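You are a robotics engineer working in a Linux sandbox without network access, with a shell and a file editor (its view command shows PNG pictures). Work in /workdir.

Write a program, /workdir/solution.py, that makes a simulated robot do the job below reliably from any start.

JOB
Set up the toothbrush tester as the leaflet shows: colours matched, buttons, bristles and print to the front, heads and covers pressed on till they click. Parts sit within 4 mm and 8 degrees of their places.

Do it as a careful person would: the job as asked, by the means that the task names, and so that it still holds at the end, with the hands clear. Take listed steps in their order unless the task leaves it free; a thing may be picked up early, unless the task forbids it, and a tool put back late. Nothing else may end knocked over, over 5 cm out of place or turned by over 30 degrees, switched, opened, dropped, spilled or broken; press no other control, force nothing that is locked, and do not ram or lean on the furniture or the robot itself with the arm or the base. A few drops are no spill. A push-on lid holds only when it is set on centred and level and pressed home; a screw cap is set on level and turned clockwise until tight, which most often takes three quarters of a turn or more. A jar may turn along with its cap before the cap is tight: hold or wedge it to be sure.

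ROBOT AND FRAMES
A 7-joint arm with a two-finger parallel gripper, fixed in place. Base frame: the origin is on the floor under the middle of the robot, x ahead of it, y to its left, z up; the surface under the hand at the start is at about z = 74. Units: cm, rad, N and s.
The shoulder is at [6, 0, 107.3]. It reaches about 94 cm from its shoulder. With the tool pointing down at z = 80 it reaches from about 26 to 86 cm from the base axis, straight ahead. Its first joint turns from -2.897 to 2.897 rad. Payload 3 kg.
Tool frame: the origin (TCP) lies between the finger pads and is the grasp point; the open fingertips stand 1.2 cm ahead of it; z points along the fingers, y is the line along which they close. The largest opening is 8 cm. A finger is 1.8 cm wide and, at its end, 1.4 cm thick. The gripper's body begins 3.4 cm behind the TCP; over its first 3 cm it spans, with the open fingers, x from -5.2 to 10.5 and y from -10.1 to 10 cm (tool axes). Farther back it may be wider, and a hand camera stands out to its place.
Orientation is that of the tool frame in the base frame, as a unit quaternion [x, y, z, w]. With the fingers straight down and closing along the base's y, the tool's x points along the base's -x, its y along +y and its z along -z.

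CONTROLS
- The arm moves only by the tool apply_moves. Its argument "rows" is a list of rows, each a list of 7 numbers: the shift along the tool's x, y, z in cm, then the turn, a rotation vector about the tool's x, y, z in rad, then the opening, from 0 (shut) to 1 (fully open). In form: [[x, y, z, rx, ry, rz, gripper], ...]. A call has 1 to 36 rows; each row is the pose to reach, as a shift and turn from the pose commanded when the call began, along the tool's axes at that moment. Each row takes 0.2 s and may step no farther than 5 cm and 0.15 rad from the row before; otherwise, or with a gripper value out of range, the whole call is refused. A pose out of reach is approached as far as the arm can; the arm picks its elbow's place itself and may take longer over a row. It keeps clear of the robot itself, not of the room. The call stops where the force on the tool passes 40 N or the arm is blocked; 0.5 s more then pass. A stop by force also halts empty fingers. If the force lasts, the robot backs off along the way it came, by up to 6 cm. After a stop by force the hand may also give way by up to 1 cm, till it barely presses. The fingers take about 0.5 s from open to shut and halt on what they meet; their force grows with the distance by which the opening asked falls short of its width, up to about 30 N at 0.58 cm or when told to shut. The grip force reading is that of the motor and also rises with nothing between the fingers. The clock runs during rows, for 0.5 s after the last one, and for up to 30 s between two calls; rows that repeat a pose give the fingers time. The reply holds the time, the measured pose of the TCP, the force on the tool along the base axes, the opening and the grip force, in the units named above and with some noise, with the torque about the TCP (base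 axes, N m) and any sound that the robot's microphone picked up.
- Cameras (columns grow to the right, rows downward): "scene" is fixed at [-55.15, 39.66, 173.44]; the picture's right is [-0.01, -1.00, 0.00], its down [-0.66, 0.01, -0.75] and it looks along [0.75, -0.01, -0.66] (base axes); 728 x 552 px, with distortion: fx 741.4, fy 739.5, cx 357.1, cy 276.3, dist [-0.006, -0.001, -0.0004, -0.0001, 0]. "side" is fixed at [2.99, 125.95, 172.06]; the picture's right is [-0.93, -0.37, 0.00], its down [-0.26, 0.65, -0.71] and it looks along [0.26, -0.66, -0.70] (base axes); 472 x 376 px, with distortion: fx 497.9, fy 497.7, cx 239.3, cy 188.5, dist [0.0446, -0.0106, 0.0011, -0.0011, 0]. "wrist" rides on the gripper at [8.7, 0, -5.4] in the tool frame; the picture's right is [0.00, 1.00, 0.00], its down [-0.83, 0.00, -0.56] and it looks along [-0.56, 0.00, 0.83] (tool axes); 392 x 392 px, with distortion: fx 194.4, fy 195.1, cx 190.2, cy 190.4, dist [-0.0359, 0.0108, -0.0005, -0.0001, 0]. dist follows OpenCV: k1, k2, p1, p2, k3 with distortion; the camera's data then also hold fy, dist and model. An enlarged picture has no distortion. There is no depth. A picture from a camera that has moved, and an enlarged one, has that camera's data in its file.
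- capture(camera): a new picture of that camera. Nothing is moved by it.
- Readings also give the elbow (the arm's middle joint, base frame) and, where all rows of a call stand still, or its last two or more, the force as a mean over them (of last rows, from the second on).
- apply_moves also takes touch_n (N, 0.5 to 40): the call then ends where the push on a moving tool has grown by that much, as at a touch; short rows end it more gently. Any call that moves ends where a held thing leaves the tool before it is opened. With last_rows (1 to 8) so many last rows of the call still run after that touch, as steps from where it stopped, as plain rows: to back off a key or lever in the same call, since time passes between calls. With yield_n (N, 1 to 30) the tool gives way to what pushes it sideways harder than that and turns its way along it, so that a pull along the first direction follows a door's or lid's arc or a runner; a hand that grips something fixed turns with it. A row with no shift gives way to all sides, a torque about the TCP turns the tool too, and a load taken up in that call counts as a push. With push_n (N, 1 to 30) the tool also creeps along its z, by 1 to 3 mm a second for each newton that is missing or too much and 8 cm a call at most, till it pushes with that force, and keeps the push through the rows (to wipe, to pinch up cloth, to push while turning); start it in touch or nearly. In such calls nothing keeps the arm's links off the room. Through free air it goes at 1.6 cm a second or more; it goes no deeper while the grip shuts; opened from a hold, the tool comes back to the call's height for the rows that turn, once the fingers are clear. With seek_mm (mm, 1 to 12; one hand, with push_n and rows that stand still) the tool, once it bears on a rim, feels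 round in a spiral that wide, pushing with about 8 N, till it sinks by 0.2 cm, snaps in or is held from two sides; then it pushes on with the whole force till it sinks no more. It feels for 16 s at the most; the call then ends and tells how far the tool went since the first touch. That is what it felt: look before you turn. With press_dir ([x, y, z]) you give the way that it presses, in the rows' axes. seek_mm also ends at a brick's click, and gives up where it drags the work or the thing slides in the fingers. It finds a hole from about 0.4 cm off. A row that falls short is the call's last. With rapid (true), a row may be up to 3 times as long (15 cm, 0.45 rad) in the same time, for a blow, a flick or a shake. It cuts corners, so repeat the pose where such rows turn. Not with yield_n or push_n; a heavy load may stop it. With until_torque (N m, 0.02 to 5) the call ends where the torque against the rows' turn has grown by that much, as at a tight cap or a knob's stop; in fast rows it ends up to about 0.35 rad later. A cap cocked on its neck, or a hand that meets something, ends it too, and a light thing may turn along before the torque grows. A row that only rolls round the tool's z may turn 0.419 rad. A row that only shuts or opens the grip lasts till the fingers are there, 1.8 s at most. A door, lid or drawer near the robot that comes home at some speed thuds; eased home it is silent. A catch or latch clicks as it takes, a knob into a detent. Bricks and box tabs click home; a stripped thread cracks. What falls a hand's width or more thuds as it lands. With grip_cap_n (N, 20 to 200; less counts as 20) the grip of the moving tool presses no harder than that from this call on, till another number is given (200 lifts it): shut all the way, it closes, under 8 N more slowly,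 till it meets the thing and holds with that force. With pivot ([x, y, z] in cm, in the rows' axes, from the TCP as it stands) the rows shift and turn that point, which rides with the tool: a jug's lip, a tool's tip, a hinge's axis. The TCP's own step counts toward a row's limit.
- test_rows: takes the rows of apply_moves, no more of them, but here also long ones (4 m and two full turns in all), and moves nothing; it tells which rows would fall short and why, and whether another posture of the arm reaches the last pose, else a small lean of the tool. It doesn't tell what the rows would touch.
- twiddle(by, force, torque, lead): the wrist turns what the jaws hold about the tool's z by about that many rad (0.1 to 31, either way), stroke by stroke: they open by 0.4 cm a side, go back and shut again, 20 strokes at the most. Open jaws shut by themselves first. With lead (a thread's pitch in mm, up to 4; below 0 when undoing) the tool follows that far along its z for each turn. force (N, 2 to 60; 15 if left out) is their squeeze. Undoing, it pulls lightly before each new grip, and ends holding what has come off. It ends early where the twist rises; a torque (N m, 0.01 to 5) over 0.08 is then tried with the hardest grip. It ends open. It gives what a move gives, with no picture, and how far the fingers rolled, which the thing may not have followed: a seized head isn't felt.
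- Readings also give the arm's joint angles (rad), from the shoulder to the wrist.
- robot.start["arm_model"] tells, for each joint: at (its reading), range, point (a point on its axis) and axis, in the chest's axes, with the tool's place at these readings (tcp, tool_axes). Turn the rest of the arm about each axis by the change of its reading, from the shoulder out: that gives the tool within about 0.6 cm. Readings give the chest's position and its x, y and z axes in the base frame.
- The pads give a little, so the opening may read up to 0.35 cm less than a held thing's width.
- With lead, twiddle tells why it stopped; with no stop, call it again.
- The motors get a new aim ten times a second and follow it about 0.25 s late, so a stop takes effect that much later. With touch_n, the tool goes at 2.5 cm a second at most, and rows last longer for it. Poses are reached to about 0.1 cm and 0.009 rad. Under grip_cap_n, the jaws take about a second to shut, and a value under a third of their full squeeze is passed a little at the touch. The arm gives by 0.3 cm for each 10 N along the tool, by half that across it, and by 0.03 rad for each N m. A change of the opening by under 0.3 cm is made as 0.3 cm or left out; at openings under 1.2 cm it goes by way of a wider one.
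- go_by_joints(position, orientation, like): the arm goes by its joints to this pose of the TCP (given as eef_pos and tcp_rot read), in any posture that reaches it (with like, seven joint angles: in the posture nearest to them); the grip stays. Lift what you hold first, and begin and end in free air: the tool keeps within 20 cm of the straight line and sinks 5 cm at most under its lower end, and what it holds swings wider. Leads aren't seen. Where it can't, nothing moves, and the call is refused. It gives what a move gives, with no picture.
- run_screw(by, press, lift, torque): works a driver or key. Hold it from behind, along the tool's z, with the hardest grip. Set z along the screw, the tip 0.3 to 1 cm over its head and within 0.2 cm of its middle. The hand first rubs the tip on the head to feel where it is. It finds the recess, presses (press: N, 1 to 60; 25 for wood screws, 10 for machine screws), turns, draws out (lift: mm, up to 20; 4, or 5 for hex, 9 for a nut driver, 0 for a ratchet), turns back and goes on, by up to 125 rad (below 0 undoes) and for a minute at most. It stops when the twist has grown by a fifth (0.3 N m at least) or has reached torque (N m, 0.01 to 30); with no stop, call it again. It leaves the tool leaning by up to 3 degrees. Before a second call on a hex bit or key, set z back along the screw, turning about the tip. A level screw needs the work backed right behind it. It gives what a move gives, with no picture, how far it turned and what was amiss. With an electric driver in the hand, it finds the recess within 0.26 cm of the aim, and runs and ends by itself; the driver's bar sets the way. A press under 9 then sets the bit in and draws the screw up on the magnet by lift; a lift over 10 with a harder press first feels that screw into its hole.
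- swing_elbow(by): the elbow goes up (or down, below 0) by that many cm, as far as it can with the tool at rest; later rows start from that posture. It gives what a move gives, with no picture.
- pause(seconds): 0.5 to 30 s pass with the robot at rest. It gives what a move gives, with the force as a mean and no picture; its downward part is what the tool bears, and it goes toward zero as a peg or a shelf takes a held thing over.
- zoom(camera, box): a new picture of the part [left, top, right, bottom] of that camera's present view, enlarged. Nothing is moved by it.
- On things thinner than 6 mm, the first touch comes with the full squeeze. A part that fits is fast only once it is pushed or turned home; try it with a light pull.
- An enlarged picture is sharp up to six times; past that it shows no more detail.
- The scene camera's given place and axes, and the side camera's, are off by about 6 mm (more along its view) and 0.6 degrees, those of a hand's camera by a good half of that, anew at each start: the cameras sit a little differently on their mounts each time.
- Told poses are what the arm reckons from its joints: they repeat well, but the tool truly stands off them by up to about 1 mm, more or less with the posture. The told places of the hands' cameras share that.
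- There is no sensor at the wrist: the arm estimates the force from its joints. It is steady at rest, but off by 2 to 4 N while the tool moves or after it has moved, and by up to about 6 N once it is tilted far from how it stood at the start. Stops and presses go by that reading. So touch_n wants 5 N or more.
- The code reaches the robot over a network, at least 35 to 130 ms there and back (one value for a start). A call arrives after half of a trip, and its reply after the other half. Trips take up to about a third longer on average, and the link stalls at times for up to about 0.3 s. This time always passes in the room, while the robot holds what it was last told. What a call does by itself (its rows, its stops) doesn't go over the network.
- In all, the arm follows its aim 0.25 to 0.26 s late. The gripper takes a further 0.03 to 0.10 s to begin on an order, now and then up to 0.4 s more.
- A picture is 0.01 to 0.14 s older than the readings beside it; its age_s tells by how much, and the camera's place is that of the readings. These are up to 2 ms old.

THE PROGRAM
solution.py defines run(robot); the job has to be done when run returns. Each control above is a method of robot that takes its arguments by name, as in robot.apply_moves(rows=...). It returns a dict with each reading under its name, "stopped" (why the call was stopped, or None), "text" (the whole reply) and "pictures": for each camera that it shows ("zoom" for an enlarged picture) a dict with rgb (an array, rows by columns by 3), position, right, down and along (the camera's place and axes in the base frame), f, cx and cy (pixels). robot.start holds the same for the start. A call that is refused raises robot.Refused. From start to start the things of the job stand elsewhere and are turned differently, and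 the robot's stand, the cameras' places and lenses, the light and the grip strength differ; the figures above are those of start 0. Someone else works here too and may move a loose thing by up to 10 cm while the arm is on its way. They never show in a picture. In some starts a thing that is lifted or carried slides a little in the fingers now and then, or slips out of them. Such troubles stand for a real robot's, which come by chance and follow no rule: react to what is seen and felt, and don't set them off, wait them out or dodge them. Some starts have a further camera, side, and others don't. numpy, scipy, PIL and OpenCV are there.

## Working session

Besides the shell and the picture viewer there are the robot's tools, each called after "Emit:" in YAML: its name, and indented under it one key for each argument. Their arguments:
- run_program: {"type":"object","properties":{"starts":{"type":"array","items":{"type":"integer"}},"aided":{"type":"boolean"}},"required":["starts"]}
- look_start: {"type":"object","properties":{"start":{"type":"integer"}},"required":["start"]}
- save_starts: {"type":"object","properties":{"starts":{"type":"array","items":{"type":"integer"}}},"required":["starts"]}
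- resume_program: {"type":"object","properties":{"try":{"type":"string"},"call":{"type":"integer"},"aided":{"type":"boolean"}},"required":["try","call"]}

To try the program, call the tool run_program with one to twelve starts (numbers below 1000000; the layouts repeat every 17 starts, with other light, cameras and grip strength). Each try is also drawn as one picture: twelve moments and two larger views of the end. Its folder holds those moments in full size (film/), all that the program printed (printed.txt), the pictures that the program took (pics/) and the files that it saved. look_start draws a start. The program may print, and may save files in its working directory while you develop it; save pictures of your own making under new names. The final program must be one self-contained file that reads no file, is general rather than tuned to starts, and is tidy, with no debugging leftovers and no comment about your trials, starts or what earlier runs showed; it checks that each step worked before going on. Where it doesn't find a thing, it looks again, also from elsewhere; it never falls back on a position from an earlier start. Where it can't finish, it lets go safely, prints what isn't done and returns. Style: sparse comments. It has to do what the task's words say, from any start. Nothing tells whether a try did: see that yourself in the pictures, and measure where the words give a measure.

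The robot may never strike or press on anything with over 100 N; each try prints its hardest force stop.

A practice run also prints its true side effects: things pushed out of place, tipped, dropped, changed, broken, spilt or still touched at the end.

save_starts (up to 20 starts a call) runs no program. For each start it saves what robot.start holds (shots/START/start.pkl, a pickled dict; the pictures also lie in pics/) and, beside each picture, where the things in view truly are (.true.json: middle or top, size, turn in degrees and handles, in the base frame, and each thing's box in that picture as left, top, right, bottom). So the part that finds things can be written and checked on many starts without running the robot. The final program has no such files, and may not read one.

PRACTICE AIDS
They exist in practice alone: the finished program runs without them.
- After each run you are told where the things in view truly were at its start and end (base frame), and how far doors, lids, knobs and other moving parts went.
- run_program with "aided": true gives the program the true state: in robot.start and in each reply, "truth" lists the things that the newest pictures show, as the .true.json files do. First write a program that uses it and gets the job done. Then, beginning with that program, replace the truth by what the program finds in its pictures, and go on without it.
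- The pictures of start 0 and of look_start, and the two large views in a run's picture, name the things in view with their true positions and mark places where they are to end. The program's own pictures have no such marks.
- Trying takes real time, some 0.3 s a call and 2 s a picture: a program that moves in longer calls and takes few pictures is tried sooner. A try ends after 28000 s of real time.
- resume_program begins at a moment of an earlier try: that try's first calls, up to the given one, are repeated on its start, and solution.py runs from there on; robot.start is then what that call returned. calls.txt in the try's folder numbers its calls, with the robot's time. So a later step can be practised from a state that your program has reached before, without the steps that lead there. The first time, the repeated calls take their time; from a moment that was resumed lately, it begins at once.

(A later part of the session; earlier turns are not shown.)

```bash
cd /workdir; sed -n '/FORCED DROP.*cover/,$p' runs/037_start349/out.txt | grep -v "^  sight.*True\|stock  " | cut -c1-260 | head -44; sed -n '/SET_DOWN pink head call 693/,/TAKE black head/p' runs/037_start341/out.txt | cut -c1-170 | head -20; grep -c "fell short" runs/037*/out.txt
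```

```text
FORCED DROP pink cover h 13 at uv [ -0.  -10.   15.8]
   [926] {} uv [  0.  -10.5  28.5] F [-0.3, -0.6, -1.6] op 0.0  thud
the pink cover slipped out
SURVEY call 926
TAKE pink cover call 946 t 1817.3
  examined err [-0.02  0.04  0.06] yaw -0.1 tilt 0.5/0 up [ 0.01 -0.    1.  ] uv [  0.6 -13.6   1.1] share 1.00 v241
  limbs gap 0.3 dev 22.2 q [-0.65  0.39 -0.12  2.57  2.5   0.09 -2.53]
  grasp [-0.07  0.    1.56] yaw 180 lean 0.26 opening 1.9 share 1.00 v242
  held True op 1.9 slip [-0.    0.01 -0.  ] [ 0.01  0.24 -0.  ] err [-0.01 -0.    0.05] yaw -0.3 tilt 0.2/0 share 0.92 v243
MOUNT pink cover call 968 t 1864.1
   !! teal toothbrush handle [41.1, -30.1, 85.9] -135.0 -> [41.7, -30.8, 86.0] -135.0 tilt 7 uv [-7.7 -0.2 12. ]
   !! pink toothbrush handle [35.6, -35.6, 85.9] -135.0 -> [34.8, -37.9, 86.1] -136.0 tilt 18 uv [ 2.2 -0.1 12.1]
   !! teal brush head [41.0, -30.0, 95.0] -135.0 -> [42.4, -31.6, 95.0] -135.0 tilt 7 uv [-7.6  0.8 21. ]
   !! teal head cover [40.9, -29.9, 97.6] -135.0 -> [42.5, -31.7, 97.7] -135.0 tilt 7 uv [-7.6  1.  23.7]
   !! pink brush head [35.6, -35.5, 95.0] -135.0 -> [34.0, -40.5, 94.7] -136.0 tilt 18 uv [ 4.6  1.2 20.7]
   !! teal brush head [42.4, -31.6, 95.0] -135.0 -> [42.8, -30.9, 95.0] -135.0 tilt 7 uv [-8.4  0.6 21. ]
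   !! teal head cover [42.5, -31.7, 97.7] -135.0 -> [43.0, -30.9, 97.7] -135.0 tilt 7 uv [-8.6  0.8 23.7]
   !! teal toothbrush handle [41.9, -30.5, 86.0] -135.0 -> [41.0, -30.1, 85.9] -135.0 tilt 0 uv [-7.7 -1.2 11.9]
   !! pink toothbrush handle [35.1, -37.6, 86.0] -136.0 -> [35.7, -36.9, 86.0] -135.0 tilt 11 uv [ 0.8 -0.2 12. ]
   !! teal brush head [42.8, -30.9, 95.0] -135.0 -> [40.9, -30.0, 95.0] -135.0 tilt 0 uv [-7.7 -1.4 21. ]
   !! teal head cover [43.0, -30.9, 97.7] -135.0 -> [40.8, -29.8, 97.7] -135.0 tilt 0 uv [-7.8 -1.6 23.7]
   !! pink brush head [34.5, -40.0, 94.8] -136.0 -> [35.7, -38.6, 94.9] -135.0 tilt 12 uv [ 2.   1.  20.9]
  !! fell short 971 [ -0.2   -0.   -16.43] [0.   0.01 0.  ] q [-1.28  0.36  0.46  2.26  2.85 -0.57 -2.96] model [-0.9  -0.49  0.    2.7  -0.    0.94 -0.12] .01, -0.01, 107.29] chest axes: [[1.0, 0.0, 0.0], [0.0, 1.0, 0.0], [0.0, 0.0, 1.0]] stops so far: 1, the
the arm was stopped on its way
SURVEY call 971
  !! fell short 972 [-0.15  0.02 -2.38] [0.   0.01 0.  ] q [-1.3   0.33  0.47  2.27  2.87 -0.57 -2.98] model [-0.9  -0.17  0.    2.83  0.    0.47 -0.12] .01, -0.02, 107.29] chest axes: [[1.0, 0.0, 0.0], [0.0, 1.0, 0.0], [0.0, 0.0, 1.0]] stops so far: 1, the ha
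  !! fell short 973 [-14.99  -6.57 -36.9 ] [-0.    0.03  0.12] q [-1.29  0.32  0.47  2.28  2.87 -0.57 -2.97] model [-0.99 -0.14  0.    1.8  -0.    1.48 -0.09] .01, -0.02, 107.29] chest axes: [[1.0, 0.0, 0.0], [0.0, 1.0, 0.0], [0.0, 0.0, 1.0]] stops so far: 1, 
the arm was stopped on its way
  held True op 1.9 slip [-0.01  0.01  0.01] [ 0.01  0.47 -0.01] err [ 0.06 -0.05  0.06] yaw 0.1 tilt 13.6/14 share 0.86 v244
MOUNT pink cover call 974 t 1870.4
   [976] {} uv [  0.2 -10.    8.2] F [-0.3, -0.8, -0.7] op 1.9 in row 4: the arm was blocked (forearm on something outside) 
  !! fell short 976 [0.56 0.26 1.72] [-0.    0.02  0.  ] q [-1.31  0.45  0.52  2.26  2.67 -0.51 -2.77] model [-0.9   0.15  0.    2.81 -0.    0.19 -0.11] at 79 N stopped in row 4: the arm was blocked (forearm on something outside); the commanded pose is now the
the arm was stopped on its way
SURVEY call 976
  !! fell short 978 [-14.32  -6.48 -37.17] [-0.    0.03  0.12] q [-1.3   0.34  0.48  2.26  2.85 -0.57 -2.96] model [-1.   -0.14  0.    1.8  -0.    1.48 -0.09] , 0.0001], [0.0001, -0.0001, 1.0]] hardest press of base, trunk or arm so far: 36 N stops so far: 2, 
the arm was stopped on its way
  held True op 1.9 slip [-0.01  0.01  0.01] [-0.01  0.54 -0.03] err [ 0.05 -0.    0.01] yaw 0.2 tilt 13.7/14 share 0.87 v245
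MOUNT pink cover call 979 t 1875.3
   [981] {} uv [  0.3 -10.3   8.3] F [-0.2, -1.3, -0.3] op 1.9 in row 4: the arm was blocked (forearm on something outside) 
  !! fell short 981 [0.26 0.11 1.82] [-0.    0.01 -0.  ] q [-1.3   0.45  0.51  2.26  2.69 -0.51 -2.81] model [-0.91  0.15  0.    2.8  -0.    0.19 -0.12] at 79 N stopped in row 4: the arm was blocked (forearm on something outside); the commanded pose is now the
the arm was stopped on its way
SURVEY call 981
   !! pink toothbrush handle [35.6, -36.7, 86.0] -135.0 -> [35.5, -35.7, 85.9] -135.0 tilt 1 uv [ 0.1 -1.2 11.9]
   !! pink brush head [35.5, -38.0, 95.0] -133.0 -> [35.4, -35.8, 95.0] -133.0 tilt 1 uv [ 0.3 -1.2 21. ]
SET_DOWN pink head call 693 t 1424.6
  held True op 0.77 slip [ 0.04 -0.    0.02] [ 0.05 -0.1   0.09] err [0.08 0.06 0.1 ] yaw 0.1 tilt 87.6/88 share 0.99 v181
   [698] {'touch_n': 7} uv [ 38.4 -10.4   1.6] F [1.0, -1.4, -0.4] op 0.77 in row 17: TOUCH 
TAKE pink head call 701 t 1443.6
  examined err [-0.03  0.06  0.08] yaw -0.0 tilt 87.7/88 up [0.   1.   0.04] uv [39.  -9.   0.7] share 0.98 v184
  sight pink head True err [-0.04  0.05  0.08] yaw -0.0 tilt 87.7/88 share 0.99 v185
  limbs gap 10.0 dev 7.8 q [ 0.15  0.6   0.11  2.33  0.23 -0.09 -0.37]
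  grasp [0.   0.75 4.89] yaw -90 lean 1.23 opening 0.82 share 0.99 v185
  held True op 0.82 slip [-0.01  0.02 -0.01] [-0.    0.04  1.15] err [-0.03  0.04  0.08] yaw 0.2 tilt 87.6/88 share 1.00 v186
SET_DOWN pink head call 720 t 1475.4
  held True op 0.82 slip [-0.01  0.01 -0.01] [-0.01  0.06  0.96] err [0.07 0.   0.07] yaw 0.1 tilt 0.1/0 share 0.99 v187
   [724] {'touch_n': 7} uv [39.9 -8.8  4.9] F [-1.6, -2.2, -0.4] op 0.82 in row 17: TOUCH 
TAKE black head call 727 t 1493.2
runs/037_start340/out.txt:0
runs/037_start341/out.txt:0
runs/037_start346/out.txt:0
runs/037_start347/out.txt:0
runs/037_start349/out.txt:96
runs/037_start351/out.txt:0
```

```bash
cd /workdir; for s in 346 347 351 340; do echo == $s; grep "FORCED\|^DRAG\|^SET_DOWN.*head\|^the\|^there\|grasp.*opening [5-7]\|fell short\|40 N\|examined.*tilt [89]" runs/037_start$s/out.txt | sed 's/err \[[^]]*\] yaw [^ ]* //; s/share.*//' | cut -c1-130; done; echo == 349;  grep "FORCED\|^DRAG\|^SET_DOWN.*head\|^the\|^there\|grasp.*opening [5-7]\|40 N\|examined.*tilt [89]" runs/037_start349/out.txt | sed 's/err \[[^]]*\] yaw [^ ]* //; s/share.*//' | cut -c1-130 | head -30
```

```text
== 346
FORCED DROP teal head h 18 at uv [ -7.7 -11.   19.7]
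the teal head slipped out
FORCED DROP pink head h 18 at uv [  0.1 -10.3  19.7]
the pink head slipped out
FORCED DROP black head h 18 at uv [  7.9 -10.2  19.7]
the black head slipped out
FORCED DROP black cover h 13 at uv [  7.8 -10.   15.8]
the black cover slipped out
  examined tilt 90.1/90 up [-0.02  1.   -0.  ] uv [ 10.1 -14.4   0.9] 
  examined tilt 90.3/90 up [-0.02  1.   -0.01] uv [-24.  -11.9   1. ] 
the tester is set up
== 347
the cradle is not where it seemed to be
DRAG cradle call 87 t 169.4
FORCED DROP teal head h 18 at uv [ -7.9 -10.2  19.7]
the teal head slipped out
the pink head slipped out
  examined tilt 91.0/91 up [-1.   -0.01 -0.02] uv [  1.8 -17.6   0.7] 
SET_DOWN pink head call 356 t 640.2
  examined tilt 91.0/91 up [-1.    0.   -0.02] uv [-23.8 -12.1   0.7] 
SET_DOWN pink head call 383 t 698.2
FORCED DROP pink head h 18 at uv [ -0.1 -10.1  19.7]
the pink head slipped out
FORCED DROP black head h 0 at uv [ 7.8 -1.2 21.5]
the black head slipped out
  examined tilt 87.5/88 up [-0.01  1.    0.04] uv [  7.3 -11.3   0.7] 
SET_DOWN black head call 523 t 958.5
the pink cover slipped out
  examined tilt 89.9/90 up [-0.  1.  0.] uv [ 7.5 -7.9  0.9] 
DRAG pink cover call 643 t 1197.5
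  examined tilt 89.7/90 up [-0.  1.  0.] uv [ 7.  -7.7  0.9] 
DRAG pink cover call 658 t 1238.0
  examined tilt 89.7/90 up [-0.    1.    0.01] uv [ 6.  -7.9  0.9] 
DRAG pink cover call 672 t 1278.0
  examined tilt 89.8/90 up [-0.  1.  0.] uv [ 3.5 -9.3  0.9] 
  examined tilt 89.9/90 up [0. 1. 0.] uv [-24.  -12.    0.9] 
FORCED DROP pink cover h 13 at uv [ -0.1 -10.4  15.7]
the pink cover slipped out
the tester is set up
== 351
the cradle slipped out
FORCED DROP teal head h 18 at uv [ -7.8 -10.2  19.7]
the teal head slipped out
  examined tilt 86.1/86 up [0.55 0.83 0.07] uv [ -9.9 -13.3   0.8] 
SET_DOWN teal head call 259 t 444.9
FORCED DROP pink head h 18 at uv [ -0.  -10.3  19.7]
the pink head slipped out
FORCED DROP black head h 0 at uv [ 7.8 -1.1 21.5]
the black head slipped out
  examined tilt 94.6/94 up [ 0.   -1.   -0.08] uv [ 9.7 -9.3  0.8] 
DRAG black head call 424 t 765.0
  examined tilt 91.4/91 up [-1.   -0.01 -0.02] uv [  8.5 -10.5   0.7] 
SET_DOWN black head call 449 t 828.0
the black cover slipped out
  examined tilt 90.5/90 up [ 0.01  1.   -0.01] uv [13.2 10.1  0.9] 
DRAG black cover call 612 t 1142.4
  examined tilt 90.5/90 up [ 0.01  1.   -0.01] uv [12.1 11.3  0.9] 
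DRAG black cover call 629 t 1195.8
  examined tilt 90.5/90 up [ 0.01  1.   -0.01] uv [12.1 14.4  0.9] 
FORCED DROP black cover h 13 at uv [11.2 14.3 14.5]
the black cover slipped out
DRAG black cover call 685 t 1320.7
the black cover is not where it seemed to be
DRAG black cover call 731 t 1426.1
  examined tilt 90.9/90 up [-0.01  1.   -0.02] uv [ 21.6 -11.3   0.9] 
  examined tilt 90.1/90 up [ 0.03  1.   -0.  ] uv [ 21.1 -12.    0.9] 
the tester is set up
== 340
FORCED DROP teal head h 18 at uv [ -7.8 -11.2  19.8]
the teal head slipped out
FORCED DROP pink head h 18 at uv [  0.1 -10.2  19.8]
the pink head slipped out
  examined tilt 91.0/91 up [-1.   -0.02 -0.02] uv [ 8.  -7.2  0.8] 
DRAG pink head call 292 t 473.1
  examined tilt 90.6/91 up [-1.   -0.03 -0.01] uv [ 7.1 -7.7  0.8] 
  grasp [-0.95 -0.07  3.45] yaw -71 lean 1.58 opening 6.84 
SET_DOWN pink head call 314 t 529.9
  examined tilt 90.9/91 up [-1.   -0.01 -0.02] uv [ 12.  -12.    0.8] 
SET_DOWN pink head call 341 t 585.5
the pink head slipped out
  examined tilt 91.4/91 up [ 1.   -0.01 -0.02] uv [ 27.4 -15.5   0.8] 
DRAG pink head call 370 t 641.6
  examined tilt 91.5/91 up [ 1.   -0.03 -0.03] uv [ 24.5 -15.5   0.8] 
SET_DOWN pink head call 393 t 694.6
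FORCED DROP black head h 18 at uv [  7.9 -10.2  19.7]
the black head slipped out
  examined tilt 90.8/91 up [-1.    0.02 -0.01] uv [11.3 -7.4  0.8] 
  grasp [-0.91  0.01  3.44] yaw -82 lean 1.58 opening 6.84 
SET_DOWN black head call 489 t 876.2
  examined tilt 91.3/91 up [-1.   -0.   -0.02] uv [ 15.1 -12.    0.8] 
SET_DOWN black head call 517 t 940.4
FORCED DROP black cover h 13 at uv [  7.9 -10.9  15.9]
the black cover slipped out
  examined tilt 91.2/90 up [ 0.01  1.   -0.02] uv [  7.9 -20.2   1.1] 
  examined tilt 90.0/90 up [0.01 1.   0.  ] uv [ 39. -12.   1.] 
the tester is set up
== 349
the cradle is not where it seemed to be
the cradle slipped out
FORCED DROP teal head h 18 at uv [ -7.8 -10.2  19.7]
the teal head slipped out
FORCED DROP pink head h 18 at uv [-0.1 -9.  19.9]
the pink head slipped out
  examined tilt 90.9/91 up [ 1.    0.   -0.02] uv [12.8 -9.8  0.7] 
  grasp [1.03 0.05 3.44] yaw -81 lean 1.59 opening 6.83 
SET_DOWN pink head call 375 t 629.8
the pink head slipped out
  examined tilt 90.2/90 up [-0.85 -0.53 -0.  ] uv [14.9 -5.   0.8] 
DRAG pink head call 404 t 683.2
  examined tilt 91.0/91 up [-1.   -0.01 -0.02] uv [15.3 -6.   0.7] 
DRAG pink head call 418 t 721.0
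  examined tilt 91.0/91 up [-1.   -0.01 -0.02] uv [12.5 -7.   0.7] 
DRAG pink head call 434 t 757.8
  examined tilt 91.4/91 up [-1.   -0.01 -0.02] uv [11.  -9.2  0.7] 
  grasp [-0.93  0.02  3.43] yaw -107 lean 1.59 opening 6.83 
SET_DOWN pink head call 460 t 821.5
  examined tilt 91.1/91 up [-1.   -0.01 -0.02] uv [ 39.1 -12.    0.7] 
SET_DOWN pink head call 486 t 879.7
the pink head slipped out
  examined tilt 91.1/91 up [ 1.   -0.01 -0.02] uv [ 32.5 -17.    0.7] 
SET_DOWN pink head call 526 t 956.7
the pink head slipped out
  examined tilt 94.3/94 up [-0.   -1.   -0.08] uv [ 30.9 -16.3   0.8] 
DRAG pink head call 558 t 1017.1
  examined tilt 91.1/91 up [-1.   -0.01 -0.02] uv [ 29.2 -14.5   0.7] 
SET_DOWN pink head call 581 t 1078.3
the pink head slipped out
```

```bash
cd /workdir && ls && wc -l src/*.py && cat mk.sh && cat tpa.sh
```

```text
cal0.py
cal1.py
cal2.py
col.py
dev.py
ed.py
ends.py
exp.py
expc.py
layouts.pkl
ld.py
lg.sh
lib0.py
m0.npy
meas.py
meas2.py
mk.sh
mont.py
pics
ref.py
rg.py
rs.py
runs
seq.py
sf.py
shots
showlog.py
solution.py
src
src_final1.txt
src_old1
src_old10
src_old11
src_old2
src_old3
src_old4
src_old5
src_old6
src_old7
src_old8
src_old9
st.py
start0
t.py
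t2.py
tc.py
th.py
th2.py
tk.py
tm.py
tp.py
tpa.sh
ts.py
tsv.py
v
x1.py
x2.py
x3.py
x4.py
x5.py
x6.py
x7.py
xd.py
xd1.py
xd2.py
xd3.py
xd4.py
xd5.py
xd6.py
   121 src/1_geo.py
   125 src/2_shapes.py
   212 src/3_see.py
   343 src/4_find.py
   150 src/5_arm.py
    66 src/6_eye.py
   401 src/7_plan.py
   628 src/8_job.py
  2046 total
cd /workdir; cat src/*.py dev.py $1 > solution.py; python -m pyflakes solution.py 2>/dev/null | grep -v "redefinition\|imported but"; python -c "import ast;ast.parse(open('/workdir/solution.py').read())"
cd /workdir; export OMP_NUM_THREADS=1 OPENBLAS_NUM_THREADS=1; (python tp.py 0 1 2 3 4 5 6 7 8 > /tmp/a.txt 2>&1 & python tp.py 9 10 11 12 13 14 15 16 > /tmp/b.txt 2>&1; wait); cat /tmp/a.txt /tmp/b.txt | cut -c1-260
```

```bash
cd /workdir && cat src/1_*.py src/2_*.py
```

```text
"""Sets up the toothbrush tester as its leaflet shows: cradles, handles, heads, covers, back card.

Lengths are in cm and poses are 4x4 matrices. A thing's origin is the middle of its foot, with z up and its
front towards -y.
"""
from dataclasses import dataclass, replace
from functools import cache, lru_cache
from itertools import islice, product, takewhile

import cv2
import numpy as np
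from scipy import ndimage, optimize
from scipy.spatial import ConvexHull
from scipy.spatial.distance import cdist
from scipy.spatial.transform import Rotation

X, Y, Z = np.eye(3)
TABLE = 74.0
COLOURS = ("teal", "pink", "black")


class Trouble(Exception):
    """A step did not work."""


# ---------------------------------------------------------------- geometry

def pose(p=(0, 0, 0), R=None):
    T = np.eye(4)
    T[:3, 3] = p
    if R is not None:
        T[:3, :3] = R
    return T


def turn(w):
    return cv2.Rodrigues(np.asarray(w, float))[0]


def rotvec(R):
    return Rotation.from_matrix(R[:3, :3]).as_rotvec()


def standing(x, y, z, yaw):
    return pose((x, y, z), turn(yaw * Z))


def shifted(T, d):
    return pose(T[:3, 3] + d, T[:3, :3])


def inverse(T):
    return pose(-T[:3, :3].T @ T[:3, 3], T[:3, :3].T)


def apply(T, points):
    return np.asarray(points, float) @ T[:3, :3].T + T[:3, 3]


def yaw_of(T):
    return np.arctan2(T[1, 0], T[0, 0])


def wrap(a, period=2 * np.pi):
    return (a + period / 2) % period - period / 2


def norm(v):
    return np.sqrt(np.einsum("...i,...i", v, v))


def unit(v):
    return v / norm(v)


def angle(a, b):
    return np.arccos(np.clip(unit(a) @ unit(b), -1, 1))


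def down(yaw, tilt=0.0):
    """Tool axes with the camera's side towards yaw; a positive tilt swings the fingers towards that side."""
    return turn(yaw * Z) @ np.diag([1.0, -1, -1]) @ turn(tilt * Y)


def lean_of(R):
    """How far the fingers lean from straight down, for one set of tool axes or many."""
    return np.arccos(np.clip(-R[..., 2, 2], -1, 1))


def twist_of(R):
    """The yaw that is left of tool axes once their lean is taken out."""
    return np.arctan2(R[..., 1, 0] + R[..., 0, 1], R[..., 0, 0] - R[..., 1, 1])


def swing_of(R):
    axis = np.cross(-Z, R[:3, 2])
    return axis / max(norm(axis), 1e-9) * lean_of(R)


def box(xs, ys, zs):
    return np.array([[x, y, z] for x in xs for y in ys for z in zs], float)


def slab(a, b, z0, z1):
    return box((-a, a), (-b, b), (z0, z1))


def rounded(a, b, r, z, n=5):
    t = np.linspace(0, np.pi / 2, n)
    quarter = np.c_[a - r + r * np.cos(t), b - r + r * np.sin(t), np.full(n, z)]
    return np.vstack([quarter * (i, j, 1) for i in (-1, 1) for j in (-1, 1)])


def lathe(*rings):
    t = np.linspace(0, 2 * np.pi, 32, endpoint=False)
    return np.vstack([np.c_[r * np.cos(t), r * np.sin(t), np.full(len(t), z)] for z, r in rings])


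def disc(z, *rings):
    """Rings (y, radius) about a level axis that runs from front to back at height z."""
    return lathe(*rings)[:, [0, 2, 1]] + z * Z


# ---------------------------------------------------------------- the things

@dataclass
class Shape:
    solids: list            # convex pieces as (vertices, ink); ink None is the thing's own colour
    marks: tuple = ()       # flat marks as (vertices, ink, outward normal)

    def __post_init__(self):
        self.vertices = np.vstack([v for v, _ in self.solids])
        self.skin = np.vstack([skin(v) for v, _ in self.solids])
        self.planes = [np.unique(ConvexHull(v).equations.round(4), axis=0) for v, _ in self.solids]


def skin(vertices, step=0.9):
    """Points all over the surface of a convex piece."""
    points = []
    for a, b, c in vertices[ConvexHull(vertices).simplices]:
        n = int(max(norm(a - b), norm(b - c), norm(c - a)) / step) + 1
        i, j = np.triu_indices(n + 1)
        points.append(a + np.outer(j / n, b - a) + np.outer(i / n, c - b))
    points = np.vstack(points)
    points = points[np.argsort(-norm(points - vertices.mean(0)))]
    return points[np.unique(np.round(points / (0.6 * step)), axis=0, return_index=True)[1]]


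POCKETS = (-7.8, 0.0, 7.8)
SOCKETS = {"handle": (-6.2, 0, 6.2), "head": (-5.5, 0, 5.5)}
ROUND = ("handle", "head")
SHAPES = {
    "plinth": Shape([(slab(12.49, 5.98, 0.3, 3), None)],
                    [(slab(10.05, 0.17, 2.93, 2.93) + (0, 4.6, 0), "black", Z)]
                    + [(slab(2.08, 2.48, 2.96, 2.96) + (u, -1.2, 0), "black", Z) for u in POCKETS]
                    + [(rounded(2.64, 0.76, 0.7, -6)[:, [0, 2, 1]] + (u, 0, 1.64), "white", -Y) for u in POCKETS]),
    "cradle": Shape([(np.vstack([rounded(2.0 - cut, 2.4 - cut, 0.22 - cut, z) for cut, z in
                                 ((0.1, 0), (0, 0.17), (0, 2.02), (0.09, 2.13), (0.2, 2.2))]), None),
                     (np.vstack([slab(0.5, 0.3, 2.2, 3.1), slab(0.4, 0.2, 3.1, 3.2)]), None)]),
    "handle": Shape([(lathe((0, 1.3), (0.2, 1.35), (6.7, 1.35), (12.4, 1.145), (13.0, 0.79)), None),
                     (lathe((13.0, 0.19), (14.66, 0.19), (14.8, 0.1)), "steel")],
                    [(disc(9.5, (-1.26, 0.52)), "white", -Y)]
                    + [(disc(z, (-1.37, 0.135)), "white", -Y) for z in (5.78, 6.58, 7.38)]),
    "head": Shape([(lathe((0, 0.72), (1.14, 0.72), (1.99, 0.66), (3.59, 0.4)), None),
                   (lathe((3.59, 0.4), (5.9, 0.28)), None),
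                   (disc(6.3, (0.3, 0.61), (-0.3, 0.61)), None),
                   (disc(6.3, (-0.3, 0.56), (-0.89, 0.56)), "bristle")],
                  [(disc(6.3, (-0.91, 0.31)), "sky", -Y)]),
    "cover": Shape([(np.vstack([rounded(half, half, r, z) for half, r, z in
                                ((0.95, 0.46, 0), (0.95, 0.46, 1.75), (0.86, 0.39, 1.95), (0.65, 0.28, 2.1))]), None)],
                   [(box((-0.4, 0.4), (-0.95,), (z - 0.075, z + 0.075)) @ side.T, "black", side @ -Y)
                    for side in (turn(k * np.pi / 2 * Z) for k in range(4)) for z in (0.8, 1.3)]
                   + [(slab(0.665, 0.665, 0.11, 0.11), "black", -Z)]),
    "card": Shape([(slab(10, 0.15, 0, 14), None)]),
    "handle holder": Shape([(slab(9.5, 3, 0, 3.4), None)]),
    "head holder": Shape([(slab(8.5, 2.5, 0, 1.2), None)]
                         + [(lathe((1.2, 0.18), (2.6, 0.18)) + u * X, "steel") for u in SOCKETS["head"]]),
    "poster holder": Shape([(slab(11.25, 3, 0, 2.6), None)]),
    "leaflet": Shape([(np.array([[x, y, z] for x in (-21, 21)
                                 for y, z in ((0, 0), (0.4, 0), (14.1, 26.5), (14.5, 26.3))]), None)]),
}


def finger_pieces(opening):
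    """The fingers' outline in the tool frame."""
    h = opening / 2
    pad = box((-0.95, 0.95), (h - 0.05, h + 1.45), (-1.1, 1.25))
    shank = np.vstack([box((-1.0, 1.0), (h + 0.5, h + 1.6), (-0.2,)), box((-1.3, 1.3), (h + 0.6, h + 2.9), (-3.6,))])
    return [piece * (1, side, 1) for piece in (pad, shank) for side in (-1, 1)]


@dataclass(eq=False)
class Thing:
    kind: str
    ink: str
    T: np.ndarray = None
    base: "Thing" = None        # what it belongs on
    seat: tuple = None          # its place there
    done: bool = False
    clicked: bool = False
    fallen: bool = False        # it may lie any way up
    faced: bool = True          # it is known which side is its front
    lost: np.ndarray = None     # its pose when it slipped out of the hand
    refuted: tuple = ()         # places where a close look did not find it
    shunned: tuple = ()         # grasps that came to nothing
    tries: int = 0
    shape: Shape = None

    def __post_init__(self):
        self.shape = self.shape or SHAPES[self.kind]

    @property
    def name(self):
        return f"{self.ink} {self.kind}" if self.ink in COLOURS else self.kind

    def points(self, T=None):
        return apply(self.T if T is None else T, self.shape.vertices)

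    def middle(self, T=None):
        points = self.points(T)
        return (points.min(0) + points.max(0)) / 2

    @property
    def size(self):
        return np.ptp(self.shape.vertices, axis=0).max()

    def resting(self, R):
        """The pose with these axes in which the thing touches the table at the origin."""
        return pose((0, 0, TABLE - (self.shape.vertices @ R[2]).min()), R)

    def mishaps(self, hold):
        return sum(norm(rotvec(inverse(hold) @ T)) < 0.2 for T in self.shunned)

    def pieces(self):
        return [apply(self.T, vertices) for vertices, _ in self.shape.solids]

    def hides(self, eye, points):
        """Which of the points lie behind this thing, seen from the eye."""
        eye, points = apply(inverse(self.T), eye), apply(inverse(self.T), points)
        hidden = np.zeros(len(points), bool)
        for planes in self.shape.planes:
            start, end = planes[:, :3] @ eye + planes[:, 3] - 0.12, points @ planes[:, :3].T + planes[:, 3] - 0.12
            t = start / np.where(abs(start - end) < 1e-9, 1e-9, start - end)
            enter, leave = np.where(start > 0, t, 0).max(1), np.where((start <= 0) & (end > 0), t, 1).min(1)
            hidden |= (enter < leave) & ~((start > 0) & (end > 0)).any(1)
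        return hidden
```

```bash
cd /workdir && cat src/5_*.py src/6_*.py
```

```text
# ---------------------------------------------------------------- the arm

# Places from the wrist's centre, along the sixth axis and towards the elbow, and the arm's radius there.
LIMBS = np.array([(0, 0, 5), (4, 0, 5.3), (8, 0, 5.3), (9, 7, 3.5), (8.5, 13, 3.5), (5, 18, 5), (0, 22, 6), (0, 30, 7)])


class Arm:
    """Moves the tool, keeps track of where it is and was told to be, and models the arm's reach."""

    def __init__(self, robot):
        self.robot = robot
        self.sounds = []
        self.read(robot.start)
        self.aim = self.at.copy()
        self.width = min(self.opening, 8.0)
        model = robot.start["arm_model"]
        chest = pose(robot.start["chest position"], np.array(robot.start["chest axes"]).T)
        self.zero, self.limits = np.array(model["at"]), np.array(model["range"])
        self.pivots = apply(chest, model["point"])
        self.axes = np.array([unit(chest[:3, :3] @ axis) for axis in model["axis"]])
        self.tool = chest @ pose(model["tcp"], Rotation.from_matrix(np.array(model["tool_axes"]).T).as_matrix())

    def read(self, reply):
        self.at = pose(reply["eef_pos"], Rotation.from_quat(reply["tcp_rot"]).as_matrix())
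        self.joints = np.array(reply["joint angles"])
        self.opening, self.force = reply["opening"], np.array(reply["force"])
        if reply.get("heard"):
            self.sounds.append(str(reply["heard"]))
        return reply.get("stopped")

    def chain(self, q):
        T, pivots, axes = np.eye(4), np.empty((7, 3)), np.empty((7, 3))
        for i in range(7):
            pivots[i], axes[i] = apply(T, self.pivots[i]), T[:3, :3] @ self.axes[i]
            R = turn(self.axes[i] * (q[i] - self.zero[i]))
            T = T @ pose(self.pivots[i] - R @ self.pivots[i], R)
        return T @ self.tool, pivots, axes

    def limbs(self, q):
        """Balls that fill the wrist and the forearm, as their centres and radii."""
        _, pivots, axes = self.chain(q)
        back = axes[4] * np.sign(axes[4] @ (pivots[3] - pivots[5]))
        return pivots[5] + LIMBS[:, :2] @ np.array([axes[5], back]), LIMBS[:, 2]

    def bearing(self, T):
        d = T[..., :3, 3] - self.pivots[0]
        return np.arctan2(d[..., 1], d[..., 0])

    def roll(self, T, near=None):
        """What the last joint would read at this pose, were the fingers to point straight down."""
        near = self.limits[6].mean() if near is None else near
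        return near + wrap(self.bearing(T) + np.pi - twist_of(T) - near)

    def solve(self, T):
        """Joint angles, elbow up, that reach the pose with some room to spare; None if there are none."""
        q = np.array([self.bearing(T), 0.3, 0, 1.9, 0, 0.9, self.roll(T)])
        low, high = self.limits[:, 0] + 0.08, self.limits[:, 1] - 0.08
        low[3], high[3] = 0.56, self.limits[3, 1] - 0.02
        middle = self.limits[6].mean()
        for _ in range(40):
            tool, pivots, axes = self.chain(q)
            error = np.r_[(T[:3, 3] - tool[:3, 3]) / 40, cv2.Rodrigues(T[:3, :3] @ tool[:3, :3].T)[0][:, 0]]
            if norm(error) < 2e-3:
                return q if low[6] < q[6] < high[6] else None
            J = np.vstack([np.cross(axes, tool[:3, 3] - pivots).T / 40, axes.T]) * (1, 1, 0, 1, 1, 1, 1)
            step = J.T @ np.linalg.solve(J @ J.T + 1e-3 * np.eye(6), error)
            q = q + step / max(1, norm(step) / 0.5)
            q = np.r_[np.clip(q, low, high)[:6], middle + wrap(q[6] - middle)]
        return None

    def line(self, A, B, step=4.0, ease=False):
        """Poses from A to B; the tool turns the way round that the last joint allows."""
        swing_a, yaw_a, swing_b, yaw_b = swing_of(A), twist_of(A), swing_of(B), twist_of(B)
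        spin, sweep = wrap(yaw_b - yaw_a), self.bearing(B) - self.bearing(A)
        if abs(spin - sweep) > 0.4:
            ends = (A, self.solve(A)), (B, self.solve(B))
            first, last = (self.roll(T, None if q is None else q[6]) for T, q in ends)
            spin = sweep - last + first
        rows = max(norm(B[:3, 3] - A[:3, 3]) / step, (abs(spin) + norm(swing_b - swing_a)) / 0.13)
        n = max(1, int(np.ceil(rows * (1.3 if ease else 1))))
        ts = np.arange(1, n + 1) / n
        if ease:
            ts = ts - 0.28 * np.sin(2 * np.pi * ts) / (2 * np.pi)
        return [pose(A[:3, 3] + t * (B[:3, 3] - A[:3, 3]),
                     turn(swing_a + t * (swing_b - swing_a)) @ down(yaw_a + t * spin)) for t in ts]

    def follow(self, poses, **options):
        """Runs the tool through the poses; tells whether it got through without a stop."""
        for i in range(0, len(poses), 36):
            steps = [inverse(self.aim) @ T for T in poses[i:i + 36]]
            turns = [rotvec(step) for step in steps]
            for k in range(1, len(turns)):
                if norm(turns[k] - turns[k - 1]) > 3:
                    turns[k] = turns[k] - 2 * np.pi * unit(turns[k])
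            rows = [[*map(float, step[:3, 3]), *map(float, w), self.width / 8] for step, w in zip(steps, turns)]
            stopped = self.read(self.robot.apply_moves(rows=rows, **options))
            self.aim = pose(poses[i:i + 36][-1][:3, 3], turn(rotvec(poses[i:i + 36][-1])))
            if stopped:
                same_axes = norm(rotvec(inverse(self.at) @ self.aim)) < 0.015 and "measured" not in stopped
                self.aim = pose(self.at[:3, 3], (self.aim if same_axes else self.at)[:3, :3])
                return False
        return True

    def through(self, stations, step=3.6):
        """Free moves along straight lines, to rest at the last station."""
        poses = [self.aim]
        for T in stations:
            poses += self.line(poses[-1], T, step, ease=True)
        arrived = self.follow(poses[1:] + poses[-1:])
        off = inverse(self.at) @ self.aim
        if norm(off[:3, 3]) > 0.35 or norm(rotvec(off)) > 0.02:
            self.aim = self.at.copy()
        off = inverse(self.at) @ stations[-1]
        return arrived and norm(off[:3, 3]) < 0.8 and norm(rotvec(off)) < 0.04

    def by_joints(self, T, like):
        stopped = self.read(self.robot.go_by_joints(position=T[:3, 3].tolist(), like=like.tolist(),
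                                                    orientation=Rotation.from_matrix(T[:3, :3]).as_quat().tolist()))
        self.aim = self.at.copy() if stopped else T
        return not stopped

    def raise_elbow(self):
        """Brings the elbow, which drifts as the tool travels, back up to where the model has it."""
        start, goal = self.joints, self.solve(self.aim)
        if goal is None or abs(goal - start)[6] > 2:
            return True
        count = int(abs(goal - start).max() / 0.4 + 0.7)
        try:
            return all(self.by_joints(self.aim, start + (goal - start) * (k + 1) / count) for k in range(count))
        except self.robot.Refused:
            return True

    def shift(self, d, step=1.0, **options):
        return self.follow(self.line(self.aim, shifted(self.aim, d), step) + [shifted(self.aim, d)], **options)

    def trim(self, T, step=0.8, **options):
        """A short move that takes the measured pose, rather than the commanded one, to T."""
        target = pose(self.aim[:3, 3] + T[:3, 3] - self.at[:3, 3], T[:3, :3] @ self.at[:3, :3].T @ self.aim[:3, :3])
        return self.follow(self.line(self.aim, target, step) + [target], **options)

    def press(self, poses, **options):
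        """Runs the tool through the poses while it finds its own height by pressing down."""
        self.follow(poses, press_dir=[float(v) for v in -self.aim[2, :3]], **options)
        self.aim = pose(self.at[:3, 3], self.aim[:3, :3])

    def jaws(self, width, rows=3, **options):
        self.width = float(np.clip(width, 0, 8))
        self.follow([self.aim] * rows, **options)


class Eye:
    """The wrist camera."""

    def __init__(self, arm):
        self.arm = arm
        self.mount = CAMERA.copy()
        self.lens = arm.robot.capture(camera="wrist")["pictures"]["wrist"]

    def zoom(self, frame, held=False):
        picture = self.arm.robot.zoom(camera="wrist", box=[int(v) for v in frame])["pictures"]["zoom"]
        axes = np.stack([picture["right"], picture["down"], picture["along"]], 1)
        tool = pose(self.arm.at[:3, 3], Rotation.from_matrix(axes @ CAMERA[:3, :3].T).as_matrix())
        hand = [box((-3, 2.0), (-10, 10), (-5, -3.4))] + ([] if held else finger_pieces(self.arm.opening))
        view = View(picture, tool @ self.mount, [apply(tool, piece) for piece in hand])
        view.tool = tool
        return view

    def wide(self, load=()):
        view = self.zoom((0, 0, *self.lens["rgb"].shape[1::-1]))
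        view.blind |= view.draw(load, grow=6)
        return view

    def shoot(self, points, margin=0.5, held=False):
        """An enlarged picture that just takes in these points."""
        q = apply(inverse(self.arm.at @ self.mount), points)
        depth = np.maximum(q[:, 2:], 1)
        pixels = self.lens["f"] * q[:, :2] / depth + (self.lens["cx"], self.lens["cy"])
        size = np.array(self.lens["rgb"].shape[1::-1])
        low, high = np.clip(pixels.min(0), 0, size), np.clip(pixels.max(0), 0, size)
        half = (high - low).max() / 2 + 3 + margin * self.lens["f"] / depth.mean()
        half = np.clip(half, size.max() / 12, size.min() / 2)
        middle = np.clip((low + high) / 2, half, size - half)
        return self.zoom((*(middle - half), *(middle + half)), held)

    def station(self, target, yaw, elevation, distance):
        """The tool pose from which the camera sees the target a little above the fingers."""
        R = down(yaw, elevation - 1.13)
        sight = np.array([np.cos(yaw) * np.cos(elevation), np.sin(yaw) * np.cos(elevation), np.sin(elevation)])
        return pose(target + distance * sight - R @ CAMERA[:3, 3], R)

    def calibrate(self, views, plinth):
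        """Finds how the camera really sits on the hand, and the plinth's pose, from views of the plinth's top."""
        start = plinth.T

        def place(x):
            for view in views:
                view.camera = view.tool @ CAMERA @ pose(x[:3], turn(x[3:6]))
            return start @ standing(*x[6:10])

        def misses(x):
            T = place(x)
            edges = [(((found - view.project(apply(T, points))) * normals).sum(1) - x[10]) * clear
                     for view, (points, normals, found, clear) in zip(views, pairs)]
            return np.concatenate(edges + [x[:3] / 0.5, x[3:6] / 0.01, x[10:] / 0.3])

        x = np.zeros(11)
        for reach in (20, 14, 9, 5, 3, 2):
            pairs = [matches(view, plinth, place(x), reach) for view in views]
            result = optimize.least_squares(misses, x, loss="cauchy", f_scale=reach / 4,
                                            x_scale=[1] * 3 + [0.03] * 3 + [1] * 3 + [0.05, 10])
            x = result.x
        plinth.T = place(x)
        self.mount = CAMERA @ pose(x[:3], turn(x[3:6]))
        return np.median(abs(result.fun[result.fun != 0]))
```

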